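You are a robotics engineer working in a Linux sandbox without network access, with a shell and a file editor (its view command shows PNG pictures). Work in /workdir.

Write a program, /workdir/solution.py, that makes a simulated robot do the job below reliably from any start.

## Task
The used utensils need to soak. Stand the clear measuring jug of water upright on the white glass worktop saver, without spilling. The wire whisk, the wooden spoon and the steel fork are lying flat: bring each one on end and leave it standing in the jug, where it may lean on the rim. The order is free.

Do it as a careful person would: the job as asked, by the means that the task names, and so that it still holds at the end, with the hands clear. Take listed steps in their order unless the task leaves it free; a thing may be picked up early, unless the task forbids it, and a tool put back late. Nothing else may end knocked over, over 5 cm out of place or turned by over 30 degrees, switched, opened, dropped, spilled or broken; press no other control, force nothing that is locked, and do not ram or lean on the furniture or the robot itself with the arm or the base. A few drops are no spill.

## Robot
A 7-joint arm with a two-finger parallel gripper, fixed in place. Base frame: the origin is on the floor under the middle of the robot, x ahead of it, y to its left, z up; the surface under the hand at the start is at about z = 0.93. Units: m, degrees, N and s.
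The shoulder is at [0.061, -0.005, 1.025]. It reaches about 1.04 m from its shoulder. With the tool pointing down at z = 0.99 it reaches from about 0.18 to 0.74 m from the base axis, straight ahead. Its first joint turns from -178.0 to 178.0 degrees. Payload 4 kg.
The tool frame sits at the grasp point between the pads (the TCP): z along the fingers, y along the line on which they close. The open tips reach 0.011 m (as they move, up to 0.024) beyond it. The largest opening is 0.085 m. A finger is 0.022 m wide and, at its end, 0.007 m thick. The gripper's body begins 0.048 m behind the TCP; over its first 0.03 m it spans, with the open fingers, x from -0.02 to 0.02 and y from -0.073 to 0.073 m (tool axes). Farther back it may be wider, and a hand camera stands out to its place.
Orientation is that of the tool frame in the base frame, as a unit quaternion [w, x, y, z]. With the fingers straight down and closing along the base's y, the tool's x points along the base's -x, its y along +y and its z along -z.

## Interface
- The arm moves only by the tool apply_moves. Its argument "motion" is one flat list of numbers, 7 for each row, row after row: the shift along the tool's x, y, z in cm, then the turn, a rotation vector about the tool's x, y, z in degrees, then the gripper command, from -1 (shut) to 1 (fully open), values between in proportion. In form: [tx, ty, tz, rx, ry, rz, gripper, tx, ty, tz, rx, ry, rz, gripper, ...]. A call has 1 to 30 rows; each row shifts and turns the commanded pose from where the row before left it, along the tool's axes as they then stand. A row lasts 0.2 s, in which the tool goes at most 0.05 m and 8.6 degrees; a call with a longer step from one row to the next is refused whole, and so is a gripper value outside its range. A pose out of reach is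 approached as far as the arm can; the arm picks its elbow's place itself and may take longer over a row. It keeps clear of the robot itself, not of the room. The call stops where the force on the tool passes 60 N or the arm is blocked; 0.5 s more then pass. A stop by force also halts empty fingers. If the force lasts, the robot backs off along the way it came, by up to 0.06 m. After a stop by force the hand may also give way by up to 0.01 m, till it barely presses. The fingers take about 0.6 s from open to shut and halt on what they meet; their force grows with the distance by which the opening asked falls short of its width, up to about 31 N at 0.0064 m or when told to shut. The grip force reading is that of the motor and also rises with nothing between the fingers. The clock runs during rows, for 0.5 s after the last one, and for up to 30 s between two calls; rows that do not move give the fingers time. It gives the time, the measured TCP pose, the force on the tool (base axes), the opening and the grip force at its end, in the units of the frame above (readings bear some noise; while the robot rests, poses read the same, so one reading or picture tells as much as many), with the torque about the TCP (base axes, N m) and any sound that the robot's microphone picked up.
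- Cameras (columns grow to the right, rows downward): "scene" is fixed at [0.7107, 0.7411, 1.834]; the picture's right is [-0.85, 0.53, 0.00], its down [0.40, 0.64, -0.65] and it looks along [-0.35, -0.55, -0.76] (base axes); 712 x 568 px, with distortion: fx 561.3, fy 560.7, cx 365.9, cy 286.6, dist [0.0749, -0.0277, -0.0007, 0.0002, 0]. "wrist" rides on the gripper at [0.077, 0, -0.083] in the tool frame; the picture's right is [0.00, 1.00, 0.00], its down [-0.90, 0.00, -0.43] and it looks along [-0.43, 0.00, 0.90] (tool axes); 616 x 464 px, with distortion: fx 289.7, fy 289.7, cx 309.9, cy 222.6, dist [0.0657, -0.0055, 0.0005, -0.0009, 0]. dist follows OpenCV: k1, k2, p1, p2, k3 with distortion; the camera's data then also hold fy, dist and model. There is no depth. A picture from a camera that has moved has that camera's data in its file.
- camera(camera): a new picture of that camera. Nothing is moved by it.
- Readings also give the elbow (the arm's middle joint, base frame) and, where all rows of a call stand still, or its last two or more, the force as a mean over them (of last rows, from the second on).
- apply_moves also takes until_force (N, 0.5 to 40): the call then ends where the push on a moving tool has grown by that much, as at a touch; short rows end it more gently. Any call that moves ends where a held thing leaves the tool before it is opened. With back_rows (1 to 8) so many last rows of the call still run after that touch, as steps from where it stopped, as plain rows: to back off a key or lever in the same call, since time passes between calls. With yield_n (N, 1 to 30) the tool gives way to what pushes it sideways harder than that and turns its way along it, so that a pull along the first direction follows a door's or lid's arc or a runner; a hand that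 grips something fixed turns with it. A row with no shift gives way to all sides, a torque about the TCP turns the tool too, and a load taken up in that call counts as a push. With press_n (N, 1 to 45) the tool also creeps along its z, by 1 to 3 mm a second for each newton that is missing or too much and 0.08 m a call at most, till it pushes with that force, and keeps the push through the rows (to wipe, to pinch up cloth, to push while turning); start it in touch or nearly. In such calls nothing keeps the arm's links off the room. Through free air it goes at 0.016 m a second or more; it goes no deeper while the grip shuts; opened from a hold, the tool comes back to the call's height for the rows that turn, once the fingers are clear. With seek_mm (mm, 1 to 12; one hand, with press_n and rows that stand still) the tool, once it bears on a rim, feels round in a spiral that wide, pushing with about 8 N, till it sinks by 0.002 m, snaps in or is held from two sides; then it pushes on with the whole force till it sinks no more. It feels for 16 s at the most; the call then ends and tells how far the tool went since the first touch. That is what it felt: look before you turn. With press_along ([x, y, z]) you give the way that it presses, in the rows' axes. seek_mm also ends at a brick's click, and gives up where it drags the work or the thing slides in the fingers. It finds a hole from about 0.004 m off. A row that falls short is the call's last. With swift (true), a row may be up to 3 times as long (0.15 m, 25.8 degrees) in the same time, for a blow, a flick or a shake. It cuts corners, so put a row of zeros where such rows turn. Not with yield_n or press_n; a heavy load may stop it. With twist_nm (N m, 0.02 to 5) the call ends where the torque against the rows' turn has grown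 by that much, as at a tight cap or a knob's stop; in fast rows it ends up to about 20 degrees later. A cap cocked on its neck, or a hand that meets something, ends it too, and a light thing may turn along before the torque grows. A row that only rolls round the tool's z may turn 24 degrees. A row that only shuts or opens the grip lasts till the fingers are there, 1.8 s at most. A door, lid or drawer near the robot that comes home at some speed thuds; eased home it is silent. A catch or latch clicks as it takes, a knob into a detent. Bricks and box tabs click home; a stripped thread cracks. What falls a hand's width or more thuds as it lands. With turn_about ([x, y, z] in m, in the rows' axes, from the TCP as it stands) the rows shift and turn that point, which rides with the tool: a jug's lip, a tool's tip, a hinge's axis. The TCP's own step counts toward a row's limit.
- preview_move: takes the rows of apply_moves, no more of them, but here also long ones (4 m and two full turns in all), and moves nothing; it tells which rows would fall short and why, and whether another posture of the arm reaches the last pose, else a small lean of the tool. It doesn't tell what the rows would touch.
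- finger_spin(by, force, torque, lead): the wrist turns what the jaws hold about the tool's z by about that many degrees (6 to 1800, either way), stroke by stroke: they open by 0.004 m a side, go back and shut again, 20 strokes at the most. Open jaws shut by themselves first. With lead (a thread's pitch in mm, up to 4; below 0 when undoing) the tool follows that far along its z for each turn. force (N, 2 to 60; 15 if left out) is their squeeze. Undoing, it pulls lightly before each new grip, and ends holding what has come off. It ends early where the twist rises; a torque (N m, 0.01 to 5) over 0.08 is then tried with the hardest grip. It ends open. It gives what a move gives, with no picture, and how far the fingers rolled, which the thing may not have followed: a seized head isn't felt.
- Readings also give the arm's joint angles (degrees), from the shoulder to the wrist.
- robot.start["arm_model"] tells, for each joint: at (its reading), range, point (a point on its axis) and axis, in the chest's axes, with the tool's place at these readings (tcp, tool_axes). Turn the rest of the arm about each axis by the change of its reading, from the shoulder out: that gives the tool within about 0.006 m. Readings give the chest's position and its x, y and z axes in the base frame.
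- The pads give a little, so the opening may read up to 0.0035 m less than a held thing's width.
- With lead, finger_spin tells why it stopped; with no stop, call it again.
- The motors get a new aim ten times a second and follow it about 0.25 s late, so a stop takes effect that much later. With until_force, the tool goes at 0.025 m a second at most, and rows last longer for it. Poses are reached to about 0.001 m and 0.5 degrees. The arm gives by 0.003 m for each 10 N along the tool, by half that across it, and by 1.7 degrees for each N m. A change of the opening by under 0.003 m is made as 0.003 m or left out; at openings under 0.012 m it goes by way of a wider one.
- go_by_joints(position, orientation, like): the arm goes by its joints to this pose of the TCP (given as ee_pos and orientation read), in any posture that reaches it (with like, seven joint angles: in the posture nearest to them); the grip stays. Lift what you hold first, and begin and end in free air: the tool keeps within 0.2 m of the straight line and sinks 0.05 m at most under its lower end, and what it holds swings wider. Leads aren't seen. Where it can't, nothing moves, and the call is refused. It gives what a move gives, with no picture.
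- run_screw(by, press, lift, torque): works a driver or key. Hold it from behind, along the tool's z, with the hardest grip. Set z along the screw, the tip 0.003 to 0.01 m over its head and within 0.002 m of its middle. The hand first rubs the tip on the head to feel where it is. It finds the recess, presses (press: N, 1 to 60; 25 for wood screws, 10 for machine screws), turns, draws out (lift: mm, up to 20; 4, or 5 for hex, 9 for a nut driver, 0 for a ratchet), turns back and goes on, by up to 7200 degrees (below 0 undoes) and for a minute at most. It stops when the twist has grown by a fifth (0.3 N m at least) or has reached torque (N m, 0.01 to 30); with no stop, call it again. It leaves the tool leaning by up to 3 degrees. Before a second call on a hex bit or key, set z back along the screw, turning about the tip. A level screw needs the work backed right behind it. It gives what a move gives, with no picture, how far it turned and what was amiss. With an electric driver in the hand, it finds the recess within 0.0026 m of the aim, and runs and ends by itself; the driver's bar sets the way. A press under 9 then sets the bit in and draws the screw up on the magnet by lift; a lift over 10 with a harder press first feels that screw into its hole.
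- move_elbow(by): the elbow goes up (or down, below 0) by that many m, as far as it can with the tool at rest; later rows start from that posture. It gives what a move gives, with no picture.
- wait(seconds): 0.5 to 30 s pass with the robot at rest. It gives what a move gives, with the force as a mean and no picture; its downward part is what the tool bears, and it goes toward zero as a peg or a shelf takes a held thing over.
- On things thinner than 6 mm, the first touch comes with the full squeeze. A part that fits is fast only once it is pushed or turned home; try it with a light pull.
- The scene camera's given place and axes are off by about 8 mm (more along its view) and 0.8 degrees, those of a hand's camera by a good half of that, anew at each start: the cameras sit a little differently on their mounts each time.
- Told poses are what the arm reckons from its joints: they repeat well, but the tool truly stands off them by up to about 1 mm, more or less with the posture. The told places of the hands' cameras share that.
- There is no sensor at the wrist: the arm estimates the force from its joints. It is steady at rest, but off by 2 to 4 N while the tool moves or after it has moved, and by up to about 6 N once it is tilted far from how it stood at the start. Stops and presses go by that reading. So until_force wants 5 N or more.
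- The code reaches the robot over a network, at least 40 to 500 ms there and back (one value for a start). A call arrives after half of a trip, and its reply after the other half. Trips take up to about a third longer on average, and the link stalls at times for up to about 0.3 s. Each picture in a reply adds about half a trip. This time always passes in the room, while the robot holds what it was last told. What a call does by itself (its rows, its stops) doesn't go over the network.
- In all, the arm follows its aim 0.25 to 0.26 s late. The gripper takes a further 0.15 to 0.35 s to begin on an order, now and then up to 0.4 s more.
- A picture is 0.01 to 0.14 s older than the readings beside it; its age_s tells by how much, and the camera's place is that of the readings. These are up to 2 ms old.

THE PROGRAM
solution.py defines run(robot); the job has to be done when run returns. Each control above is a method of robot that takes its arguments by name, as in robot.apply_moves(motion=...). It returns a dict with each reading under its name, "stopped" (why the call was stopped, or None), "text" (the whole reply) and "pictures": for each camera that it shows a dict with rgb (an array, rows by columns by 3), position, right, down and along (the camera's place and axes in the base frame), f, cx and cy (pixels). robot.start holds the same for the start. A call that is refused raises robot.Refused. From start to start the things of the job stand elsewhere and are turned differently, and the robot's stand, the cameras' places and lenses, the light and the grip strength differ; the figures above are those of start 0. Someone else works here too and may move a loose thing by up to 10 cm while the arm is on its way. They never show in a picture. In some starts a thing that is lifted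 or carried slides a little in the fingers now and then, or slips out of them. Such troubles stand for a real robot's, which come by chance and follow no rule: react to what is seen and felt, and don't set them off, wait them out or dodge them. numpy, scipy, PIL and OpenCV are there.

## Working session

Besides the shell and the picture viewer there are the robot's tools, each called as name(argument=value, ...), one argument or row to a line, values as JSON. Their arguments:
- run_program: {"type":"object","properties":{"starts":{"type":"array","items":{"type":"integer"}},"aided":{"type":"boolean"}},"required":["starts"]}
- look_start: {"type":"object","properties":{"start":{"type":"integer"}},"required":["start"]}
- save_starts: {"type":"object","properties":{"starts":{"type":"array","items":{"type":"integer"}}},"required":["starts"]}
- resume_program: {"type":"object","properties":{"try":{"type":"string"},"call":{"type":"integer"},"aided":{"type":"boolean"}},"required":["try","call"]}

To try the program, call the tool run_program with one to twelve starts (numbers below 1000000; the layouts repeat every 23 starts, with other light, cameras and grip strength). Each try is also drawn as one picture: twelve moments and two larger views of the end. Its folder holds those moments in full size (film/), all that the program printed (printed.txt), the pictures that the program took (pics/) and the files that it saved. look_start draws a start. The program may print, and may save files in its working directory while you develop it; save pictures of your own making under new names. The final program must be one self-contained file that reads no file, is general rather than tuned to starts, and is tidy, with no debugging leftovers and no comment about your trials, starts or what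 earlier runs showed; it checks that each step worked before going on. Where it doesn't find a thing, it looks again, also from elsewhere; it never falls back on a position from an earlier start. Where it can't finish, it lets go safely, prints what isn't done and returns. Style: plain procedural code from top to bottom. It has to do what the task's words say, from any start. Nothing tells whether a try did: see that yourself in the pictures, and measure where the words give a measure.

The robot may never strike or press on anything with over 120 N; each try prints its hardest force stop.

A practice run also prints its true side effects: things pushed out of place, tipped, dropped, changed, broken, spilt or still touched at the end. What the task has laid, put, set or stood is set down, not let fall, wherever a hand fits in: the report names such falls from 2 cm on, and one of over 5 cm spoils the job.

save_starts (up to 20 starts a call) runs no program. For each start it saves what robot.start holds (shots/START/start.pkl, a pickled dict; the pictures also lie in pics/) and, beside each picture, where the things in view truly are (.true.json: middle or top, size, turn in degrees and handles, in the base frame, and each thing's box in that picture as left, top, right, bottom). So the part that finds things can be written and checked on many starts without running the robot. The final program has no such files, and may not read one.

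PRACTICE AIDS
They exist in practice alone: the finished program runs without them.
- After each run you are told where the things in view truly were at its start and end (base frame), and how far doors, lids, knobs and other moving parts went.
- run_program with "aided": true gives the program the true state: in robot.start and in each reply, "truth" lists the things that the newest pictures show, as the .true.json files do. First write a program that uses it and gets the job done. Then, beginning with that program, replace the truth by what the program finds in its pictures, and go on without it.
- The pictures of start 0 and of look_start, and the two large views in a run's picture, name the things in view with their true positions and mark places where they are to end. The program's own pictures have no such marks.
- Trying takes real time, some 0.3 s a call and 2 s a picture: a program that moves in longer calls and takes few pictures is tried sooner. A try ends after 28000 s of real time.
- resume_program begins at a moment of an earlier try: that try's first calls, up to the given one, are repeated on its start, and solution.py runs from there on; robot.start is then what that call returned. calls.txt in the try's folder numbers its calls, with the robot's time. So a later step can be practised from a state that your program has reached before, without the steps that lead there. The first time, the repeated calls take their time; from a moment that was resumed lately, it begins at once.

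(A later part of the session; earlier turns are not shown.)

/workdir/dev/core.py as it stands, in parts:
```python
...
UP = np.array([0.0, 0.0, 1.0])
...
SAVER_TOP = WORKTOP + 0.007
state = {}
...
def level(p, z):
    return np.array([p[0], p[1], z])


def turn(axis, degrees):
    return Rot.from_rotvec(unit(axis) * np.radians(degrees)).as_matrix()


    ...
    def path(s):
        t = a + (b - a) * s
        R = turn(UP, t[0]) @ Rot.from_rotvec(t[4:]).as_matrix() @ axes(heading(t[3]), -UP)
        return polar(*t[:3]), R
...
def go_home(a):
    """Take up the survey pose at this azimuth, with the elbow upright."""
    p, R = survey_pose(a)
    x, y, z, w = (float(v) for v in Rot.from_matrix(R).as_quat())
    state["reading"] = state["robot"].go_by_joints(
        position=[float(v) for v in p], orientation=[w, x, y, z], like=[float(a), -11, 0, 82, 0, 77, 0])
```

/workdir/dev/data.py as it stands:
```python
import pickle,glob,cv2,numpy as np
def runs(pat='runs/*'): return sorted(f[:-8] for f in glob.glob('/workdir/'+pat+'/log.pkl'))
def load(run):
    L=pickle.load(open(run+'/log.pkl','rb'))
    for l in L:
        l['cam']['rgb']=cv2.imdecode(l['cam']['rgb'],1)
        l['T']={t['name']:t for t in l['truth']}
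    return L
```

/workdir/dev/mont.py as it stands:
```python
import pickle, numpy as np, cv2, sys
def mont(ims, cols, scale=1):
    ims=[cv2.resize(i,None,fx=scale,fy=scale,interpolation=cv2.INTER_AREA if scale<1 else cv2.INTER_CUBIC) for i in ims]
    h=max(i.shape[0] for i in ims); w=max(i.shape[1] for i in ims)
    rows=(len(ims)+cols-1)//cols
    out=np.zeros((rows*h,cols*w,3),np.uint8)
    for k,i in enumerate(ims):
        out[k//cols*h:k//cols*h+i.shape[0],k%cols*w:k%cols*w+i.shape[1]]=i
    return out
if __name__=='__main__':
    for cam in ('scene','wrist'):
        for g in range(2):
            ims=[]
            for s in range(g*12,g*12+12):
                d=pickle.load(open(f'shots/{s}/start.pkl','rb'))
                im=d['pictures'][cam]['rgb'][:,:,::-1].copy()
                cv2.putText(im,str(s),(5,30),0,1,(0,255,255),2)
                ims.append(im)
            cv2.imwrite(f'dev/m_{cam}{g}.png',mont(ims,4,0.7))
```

View /workdir/dev/a.png

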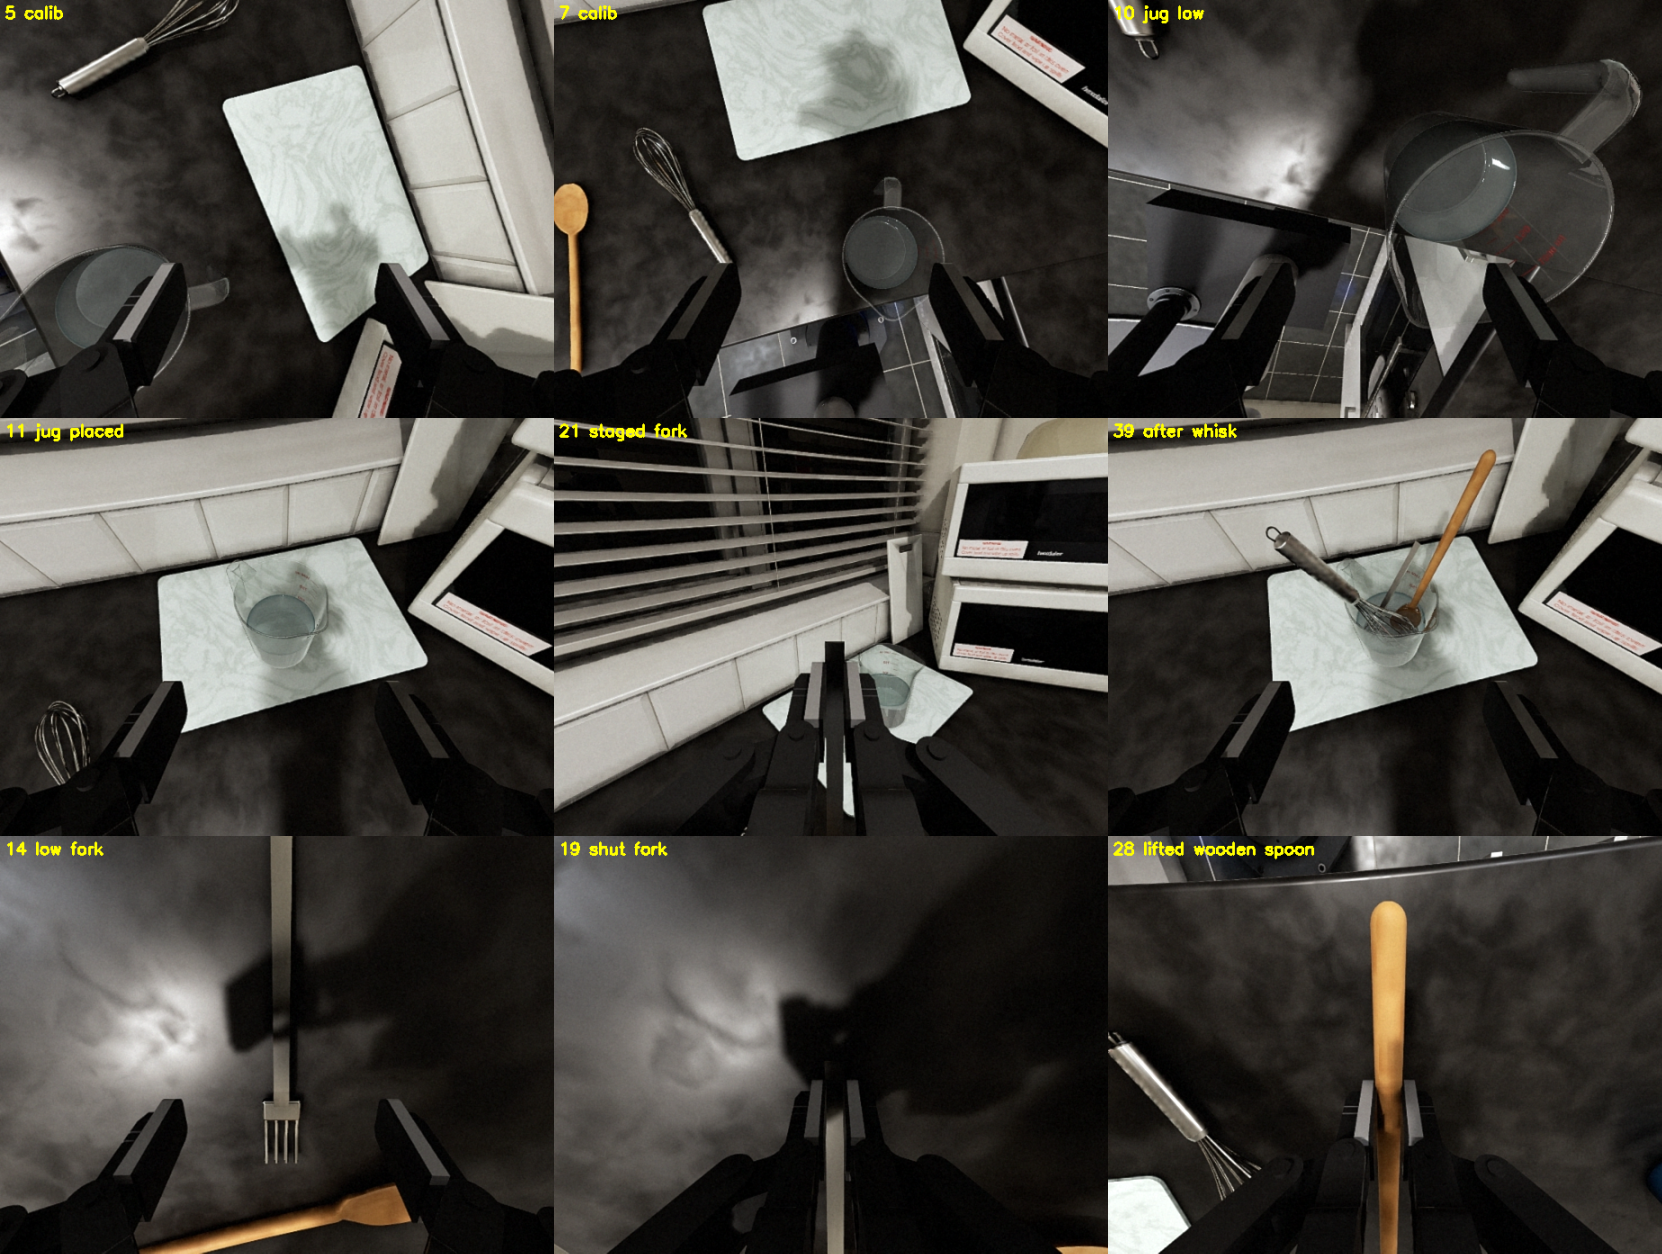

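```bash
cd /workdir && cat > dev/see1.py <<'E'


# ---------------------------------------------------------------- pictures

def camera_frame(picture, mount):
    """Place and axes of the wrist camera, corrected by the shift and turn of its mount."""
    R = np.column_stack([picture["right"], picture["down"], picture["along"]])
    return picture["position"] + R @ mount[:3], R @ Rot.from_rotvec(mount[3:6]).as_matrix()


def project(picture, points, mount=None):
    origin, R = camera_frame(picture, state["mount"] if mount is None else mount)
    d = (points - origin) @ R
    depth = np.maximum(d[..., 2], 0.01)
    x, y = np.clip(d[..., 0] / depth, -2, 2), np.clip(d[..., 1] / depth, -2, 2)
    k1, k2, p1, p2, k3 = picture["dist"]
    r2 = x * x + y * y
    gain = 1 + r2 * (k1 + r2 * (k2 + r2 * k3))
    return np.stack([picture["cx"] + picture["f"] * (x * gain + 2 * p1 * x * y + p2 * (r2 + 2 * x * x)),
                     picture["cy"] + picture["fy"] * (y * gain + 2 * p2 * x * y + p1 * (r2 + 2 * y * y))], -1)


def sample(image, pixels):
    return cv2.remap(image, pixels.astype(np.float32), None, cv2.INTER_LINEAR)


def prepared(picture, p, R, opening):
    """A wrist picture with its grain level and a mask of the pixels that the hand leaves free."""
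    picture = dict(picture)
    colour = cv2.GaussianBlur(picture["rgb"].astype(np.float32), (0, 0), 0.7)
    free = np.zeros(colour.shape[:2], np.uint8)
    free[3:-3, 3:-3] = 1
    half, tip = opening / 2, 0.024 - 0.013 * (opening / 0.085) ** 3
    boxes = (((-0.015, 0.015), (half - 0.004, half + 0.014), (tip - 0.045, tip + 0.003)),
             ((-0.022, 0.022), (half - 0.004, 0.078), (-0.06, tip - 0.036)))
    for xs, ys, zs in boxes:
        for side in (1, -1):
            corners = np.array([[x, y * side, z] for x in xs for y in ys for z in zs])
            pixels = project(picture, p + corners @ R.T, np.zeros(6))
            cv2.fillConvexPoly(free, cv2.convexHull(pixels.astype(np.int32)), 0)
    picture.update(colour=colour, free=free.astype(np.float32))
    return picture


def calibrate(pictures, saver):
    """Fit the camera's mount and the saver's place to the saver's edges in several pictures."""
    run = np.linspace(-0.88, 0.88, 40)[:, None]
    sides = [(np.array(n), np.array([-n[1], n[0], 0])) for n in ([1, 0, 0], [0, 1, 0], [-1, 0, 0], [0, -1, 0])]
    outline = np.vstack([(n + t * run) * SAVER_HALF for n, t in sides])
    outward = np.vstack([n + 0 * run for n, t in sides])
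    prior = np.array([0.005, 0.005, 0.008, 0.008, 0.008, 0.008, 1, 1, 1, 0.5])

    def edge(picture, v, shift=(0, 0, 0)):
        Q = turn(UP, saver[1] + np.degrees(v[8]))
        points = level(saver[0], SAVER_TOP) + [v[6], v[7], 0] + (outline + shift) @ Q.T
        facing = np.sum((picture["position"] - points) * (outward @ Q.T), 1) > 0
        return project(picture, points - np.outer(facing, UP) * SIDE, v[:6])

    v = np.zeros(10)
    for span in (14, 4, 2.5):
        offsets = np.arange(-span, span + 0.01, 0.25)
        marks = []
        for picture in pictures:
            pixels = edge(picture, v)
            tangent = edge(picture, v, np.cross(UP, outward) * 0.001) - pixels
            normal = tangent[:, ::-1] * [1, -1] / np.maximum(np.linalg.norm(tangent, axis=1, keepdims=True), 1e-9)
            normal *= np.sign(np.sum(normal * (edge(picture, v, outward * 0.001) - pixels), 1))[:, None]
            lines = pixels[:, None] + offsets[:, None] * normal[:, None]
            grey = picture["colour"].mean(2)
            drop = sample(grey, lines - normal[:, None]) - sample(grey, lines + normal[:, None])
            weight = np.maximum(drop - 0.7 * drop.max(1, keepdims=True), 0) + 1e-9
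            found = pixels + normal * (weight @ offsets / weight.sum(1))[:, None]
            good = (drop.max(1) > 25) & (sample(picture["free"], lines).min(1) > 0.99)
            marks.append((picture, found, normal, good))

        def misfit(v):
            gaps = [(np.sum((found - edge(picture, v)) * normal, 1) - v[9])[good] for picture, found, normal, good in marks]
            return np.concatenate(gaps + [v / prior * 0.5])
        fit = least_squares(misfit, v, x_scale=np.minimum(prior, 0.01), loss="soft_l1" if span > 5 else "cauchy", f_scale=0.4)
        v = fit.x
    return v, fit.fun
E
cat > dev/t1.py <<'E'
import sys; sys.path.insert(0,'/workdir/dev')
from data import *
exec(open('/workdir/dev/core.py').read()); exec(open('/workdir/dev/see1.py').read())
SAVER_HALF=np.array([.15,.215,0])
import time
for run in runs():
    L=load(run)
    P=[prepared(l['cam'],*l['pose'],l['opening']) for l in L if l['tag'] in('survey','calib')]
    t=[l['T']['glass worktop saver'] for l in L if 'glass worktop saver' in l['T']][0]
    for SIDE in (0,0.0035,0.007):
        t0=time.time()
        v,f=calibrate(P,(np.array(t['centre'])+[.004,-.003,0],t['yaw']+1))
        print(run[-11:],SIDE,'mm',(v[:3]*1e3).round(1),'deg',np.degrees(v[3:6]).round(2),'saver err',(v[6:8]*1e3+[4,-3]).round(1),round(np.degrees(v[8])+1,2),'bias',v[9].round(2),'n',len(f),'med',np.median(abs(f)).round(3),'rms',np.sqrt(np.mean(np.minimum(f*f,1))).round(3),round(time.time()-t0,1))
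E
python3 dev/t1.py
```

```text
011_start14 0 mm [ 1.2 -6.8  0.8] deg [-0.06 -0.49  0.11] saver err [-0.5 -0.4] 0.0 bias 0.07 n 662 med 0.192 rms 0.35 0.3
011_start14 0.0035 mm [ 2.  -6.3  1.8] deg [-0.01 -0.56  0.08] saver err [ 0.1 -0.4] 0.03 bias -0.25 n 661 med 0.153 rms 0.327 0.3
011_start14 0.007 mm [ 2.7 -6.4  3.3] deg [-0.   -0.63  0.17] saver err [ 0.6 -0.4] -0.07 bias -0.74 n 662 med 0.172 rms 0.354 0.3
/016_start0 0 mm [-1.9  3.7  2.9] deg [-0.24 -0.2   0.09] saver err [ 0.9 -0.5] -0.09 bias 0.64 n 777 med 0.12 rms 0.171 0.2
/016_start0 0.0035 mm [-1.6  4.   4. ] deg [-0.19 -0.23  0.05] saver err [ 1.  -0.4] -0.06 bias 0.25 n 776 med 0.093 rms 0.152 0.2
/016_start0 0.007 mm [-1.4  4.4  5.1] deg [-0.15 -0.25  0.01] saver err [ 1.1 -0.3] -0.02 bias -0.14 n 776 med 0.147 rms 0.223 0.2
016_start21 0 mm [-1.8 -1.7 -0.7] deg [ 0.   -0.21 -0.2 ] saver err [-1.2  3.6] -0.12 bias 0.07 n 592 med 0.225 rms 0.435 0.3
016_start21 0.0035 mm [-1.4 -1.7  0.9] deg [ 0.02 -0.24 -0.23] saver err [-0.9  3.5] -0.1 bias -0.43 n 588 med 0.244 rms 0.474 0.3
016_start21 0.007 mm [-1.9 -1.   2.8] deg [ 0.09 -0.19 -0.31] saver err [-0.6  3.3] -0.03 bias -1.04 n 582 med 0.266 rms 0.483 0.4
/016_start9 0 mm [ 4.8  4.6 -0.5] deg [-0.54  0.32  0.08] saver err [-0.2 -0.6] 0.02 bias 0.56 n 772 med 0.105 rms 0.154 0.2
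/016_start9 0.0035 mm [5.2 5.1 0.5] deg [-0.49  0.28  0.04] saver err [-0.1 -0.4] 0.05 bias 0.19 n 770 med 0.071 rms 0.123 0.2
/016_start9 0.007 mm [5.6 5.5 1.6] deg [-0.44  0.25 -0.  ] saver err [ 0.  -0.3] 0.08 bias -0.18 n 770 med 0.121 rms 0.192 0.2
```

```bash
cd /workdir && cat > dev/t2.py <<'E'
import sys; sys.path.insert(0,'/workdir/dev')
from data import *
from mont import mont
exec(open('/workdir/dev/core.py').read()); exec(open('/workdir/dev/see1.py').read().replace('return v, fit.fun','return v, marks, edge'))
SAVER_HALF=np.array([.15,.215,0]); SIDE=.0035
ims=[]
for run in runs():
    L=load(run)
    P=[prepared(l['cam'],*l['pose'],l['opening']) for l in L if l['tag'] in('survey','calib')]
    t=[l['T']['glass worktop saver'] for l in L if 'glass worktop saver' in l['T']][0]
    v,marks,edge=calibrate(P,(np.array(t['centre']),t['yaw']))
    print(run, t['centre'], t['yaw'])
    for pic,found,normal,good in marks:
        r=np.sum((found-edge(pic,v))*normal,1)-v[9]
        if good.sum(): print('  age',pic['age_s'],[(int(good[k*40:k*40+40].sum()),round(float(np.median(r[k*40:k*40+40][good[k*40:k*40+40]])),2) if good[k*40:k*40+40].any() else 0) for k in range(4)])
        if '21' in run[-2:] and good.sum()>20:
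            im=pic['rgb'][:,:,::-1].copy(); im[pic['free']==0]//=2; im[pic['free']==0,2]+=60
            for q,g,e in zip(found,good,r):
                if g: cv2.circle(im,tuple(q.round().astype(int)),2,(0,255,0) if abs(e)<.6 else (0,0,255),-1)
            ims.append(im)
cv2.imwrite('dev/a.png',mont(ims,3,.8))
E
python3 dev/t2.py
```

```text
/workdir/runs/011_start14 [0.768, -0.175, 0.933] -179.0
  age 0.117 [(25, -0.91), (0, 0), (14, 1.56), (40, -0.05)]
  age 0.105 [(40, 0.14), (28, 0.02), (0, 0), (40, -0.14)]
  age 0.11 [(40, 0.19), (30, 0.38), (13, -0.05), (4, 0.03)]
  age 0.119 [(40, 0.06), (14, -0.31), (38, -0.34), (40, 0.01)]
  age 0.124 [(40, -0.04), (40, -0.15), (26, 0.6), (33, 0.2)]
  age 0.125 [(40, -0.17), (26, 0.07), (0, 0), (40, 0.07)]
/workdir/runs/016_start0 [0.668, -0.225, 0.933] -179.0
  age 0.035 [(22, -0.08), (0, 0), (12, -0.21), (40, -0.07)]
  age 0.022 [(40, -0.1), (39, -0.06), (32, 0.11), (40, 0.06)]
  age 0.022 [(40, 0.02), (33, 0.07), (29, -0.13), (27, -0.16)]
  age 0.047 [(40, 0.08), (16, 0.02), (40, -0.03), (40, -0.03)]
  age 0.033 [(40, 0.17), (40, 0.03), (26, 0.22), (33, 0.27)]
  age 0.043 [(40, -0.08), (32, -0.06), (25, 0.03), (40, -0.02)]
/workdir/runs/016_start21 [0.384, -0.631, 0.933] 136.0
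  age 0.053 [(14, 0.08), (0, 0), (0, 0), (40, -0.24)]
  age 0.051 [(40, 0.05), (40, -1.27), (15, -0.01), (40, 0.6)]
  age 0.052 [(40, 0.07), (12, 0.35), (40, 0.13), (40, -0.09)]
  age 0.036 [(40, 0.18), (40, -0.16), (25, -0.19), (34, -0.26)]
  age 0.031 [(40, -1.06), (27, 0.57), (11, 2.04), (40, 0.21)]
/workdir/runs/016_start9 [0.668, -0.225, 0.933] -179.0
  age 0.043 [(18, -0.04), (0, 0), (15, 0.11), (40, -0.0)]
  age 0.026 [(40, 0.03), (39, -0.02), (30, 0.06), (40, 0.1)]
  age 0.053 [(40, -0.16), (33, 0.03), (28, 0.04), (25, -0.04)]
  age 0.023 [(40, 0.04), (16, -0.03), (40, 0.03), (40, -0.12)]
  age 0.025 [(40, 0.11), (40, 0.02), (27, -0.04), (31, 0.06)]
  age 0.051 [(40, 0.0), (33, -0.09), (25, -0.12), (40, -0.03)]
```

View /workdir/dev/a.png

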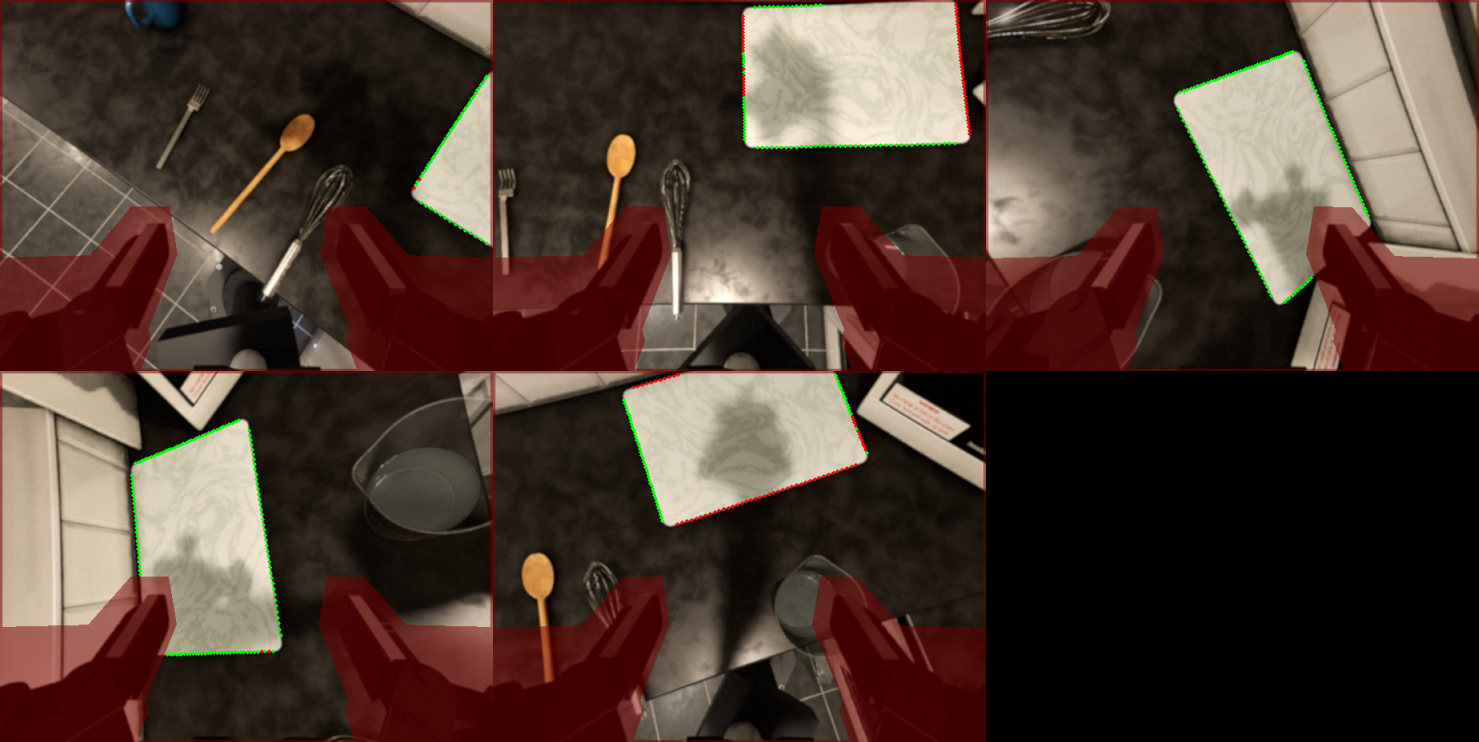

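```bash
cd /workdir && python3 - <<'E'
import sys; sys.path.insert(0,'/workdir/dev')
from data import *
for run in runs():
    L=load(run); o=[]
    for l in L[:14]:
        if l['which']!='wrist': continue
        p,R=l['pose']; c=l['cam']; o.append('%.1f'%(1e3*np.linalg.norm(p+R@[.077,0,-.083]-c['position'])))
    print(run[-8:],o)
E
```

```text
_start14 ['0.5', '1.4', '0.8', '0.3', '0.5', '0.6', '0.7', '0.5', '0.7', '0.6', '1.1']
6_start0 ['0.6', '0.6', '0.4', '0.8', '0.2', '1.1', '0.5', '0.7', '0.5', '0.7', '0.4']
_start21 ['0.6', '0.4', '0.4', '1.0', '0.6', '0.8', '0.8', '0.9', '0.6', '0.4', '0.7']
6_start9 ['0.9', '1.1', '0.9', '0.7', '0.8', '0.8', '0.8', '0.7', '0.6', '0.6', '0.8']
```

```bash
cd /workdir; ls; ls dev; cat dev/core.py
```

```text
dev
pics
runs
shots
solution.py
start0
a.png
base.py
core.py
data.py
dump.py
e1.py
e2.py
e3.py
e4.py
e4b.py
e4c.py
e4d.py
lay.py
m_scene0.png
m_scene1.png
m_wrist0.png
m_wrist1.png
mont.py
see1.py
short.py
showlog.py
t1.py
t2.py
top.py
v.png
vis.py
import numpy as np
import cv2
from scipy.optimize import least_squares
from scipy.spatial.transform import Rotation as Rot

UP = np.array([0.0, 0.0, 1.0])
SHOULDER = np.array([0.06, 0.0, 1.025])
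ARM = 0.722                 # shoulder to wrist, with the elbow still a little bent
HAND = 0.312                # wrist to TCP
CAMERA = np.array([0.077, 0.0, -0.083])
CAMERA_PITCH = 25.5
WORKTOP = 0.93
SAVER_TOP = WORKTOP + 0.007

state = {}


# ---------------------------------------------------------------- geometry

def unit(v):
    return np.asarray(v, float) / np.linalg.norm(v)


def wrap(degrees):
    return (degrees + 180.0) % 360.0 - 180.0


def heading(degrees):
    return np.array([np.cos(np.radians(degrees)), np.sin(np.radians(degrees)), 0.0])


def bearing(v):
    return np.degrees(np.arctan2(v[1], v[0]))


def azimuth(p):
    return bearing(p - SHOULDER)


def radius(p):
    return np.hypot(*(p - SHOULDER)[:2])


def polar(a, r, z):
    return level(SHOULDER + heading(a) * r, z)


def level(p, z):
    return np.array([p[0], p[1], z])


def turn(axis, degrees):
    return Rot.from_rotvec(unit(axis) * np.radians(degrees)).as_matrix()


def axes(x, z):
    """The frame with exactly this x axis whose z axis comes nearest to z."""
    y = unit(np.cross(z, x))
    return np.column_stack([unit(x), y, np.cross(unit(x), y)])


def tip_over(direction, degrees):
    """The turn that leans UP towards a level direction."""
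    return turn(np.cross(UP, direction), degrees)


def downward(p, yaw):
    """Fingers down at p, slanted away from the shoulder as far as the reach demands."""
    for slant in range(0, 45):
        R = tip_over(-heading(azimuth(p)), slant) @ axes(heading(yaw), -UP)
        if np.linalg.norm(p - HAND * R[:, 2] - SHOULDER) <= ARM:
            break
    return R


def slant_of(R):
    return np.degrees(np.arccos(np.clip(-R[2, 2], -1, 1)))


# ---------------------------------------------------------------- motion

def pose():
    w, x, y, z = state["reading"]["orientation"]
    return np.array(state["reading"]["ee_pos"], float), Rot.from_quat([x, y, z, w]).as_matrix()


def follow(way, **how):
    """Go through a list of tool poses; tell whether the last one was reached."""
    p0, R0 = pose()
    rows = []
    for p, R in way:
        spin = np.degrees(Rot.from_matrix(R0.T @ R).as_rotvec())
        rows.append([*(R0.T @ (p - p0) * 100), *spin, state["grip"]])
        p0, R0 = p, R
    for first in range(0, len(rows), 30):
        motion = [float(v) for row in rows[first:first + 30] for v in row]
        state["reading"] = state["robot"].apply_moves(motion=motion, **how)
        if state["reading"]["stopped"] or not arrived(*way[min(first + 29, len(way) - 1)]):
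            return False
    return True


def arrived(p, R):
    p0, R0 = pose()
    return np.linalg.norm(p - p0) < 0.008 and Rot.from_matrix(R0.T @ R).magnitude() < 0.06


def travel(path, step=0.04, turn_step=8.0, **how):
    """Follow path(s) for s from 0 to 1 in rows no longer than the given steps."""
    fine = [path(s) for s in np.linspace(0, 1, 21)]
    rows = max(max(np.linalg.norm(p1 - p0) / step,
                   np.degrees(Rot.from_matrix(R0.T @ R1).magnitude()) / turn_step)
               for (p0, R0), (p1, R1) in zip(fine, fine[1:]))
    count = max(1, int(np.ceil(rows * 20)))
    return follow([path((k + 1) / count) for k in range(count)], **how)


def move(p1, R1=None, **how):
    """Go in a straight line."""
    p0, R0 = pose()
    spin = Rot.from_matrix(R0.T @ (R0 if R1 is None else R1)).as_rotvec()
    return travel(lambda s: (p0 + (p1 - p0) * s, R0 @ Rot.from_rotvec(spin * s).as_matrix()), **how)


def polar_terms(p, R):
    """A pose as azimuth, radius, height, and the tool's yaw and slant relative to that azimuth."""
    R = turn(UP, -azimuth(p)) @ R
    hinge = np.cross(-UP, R[:, 2])
    slant = hinge / max(np.linalg.norm(hinge), 1e-9) * np.radians(slant_of(R))
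    yaw = bearing(Rot.from_rotvec(-slant).apply(R[:, 0]))
    return np.array([azimuth(p), radius(p), p[2], yaw, *slant])


def swing(p1, R1, **how):
    """Go round the shoulder, never winding the last joint past its stop."""
    a, b = polar_terms(*pose()), polar_terms(p1, R1)
    if abs(a[3]) > 140 and a[3] * state["reading"]["joint angles"][6] < 0:
        a[3] -= 360 * np.sign(a[3])
    if abs(a[3]) > 140 and abs(wrap(b[3] - a[3])) < 30:
        b[3] = a[3] + wrap(b[3] - a[3])

    def path(s):
        t = a + (b - a) * s
        R = turn(UP, t[0]) @ Rot.from_rotvec(t[4:]).as_matrix() @ axes(heading(t[3]), -UP)
        return polar(*t[:3]), R
    return travel(path, **how)


def fingers(width):
    state["grip"] = float(np.clip(width / 0.085 * 2 - 1, -1, 1))
    follow([pose()] * 2)


def holding():
    return state["reading"]["opening"] > 0.002


def view_pose(eye, target, top):
    """The tool pose that puts the wrist camera at eye, looking at target, picture's top towards top."""
    along = unit(target - eye)
    R = axes(top - along * (top @ along), along) @ turn([0, 1, 0], CAMERA_PITCH)
    return eye - R @ CAMERA, R


def survey_pose(a):
    return view_pose(polar(a, 0.40, 1.39), polar(a, 0.455, WORKTOP), heading(a))


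def go_home(a):
    """Take up the survey pose at this azimuth, with the elbow upright."""
    p, R = survey_pose(a)
    x, y, z, w = (float(v) for v in Rot.from_matrix(R).as_quat())
    state["reading"] = state["robot"].go_by_joints(
        position=[float(v) for v in p], orientation=[w, x, y, z], like=[float(a), -11, 0, 82, 0, 77, 0])
```

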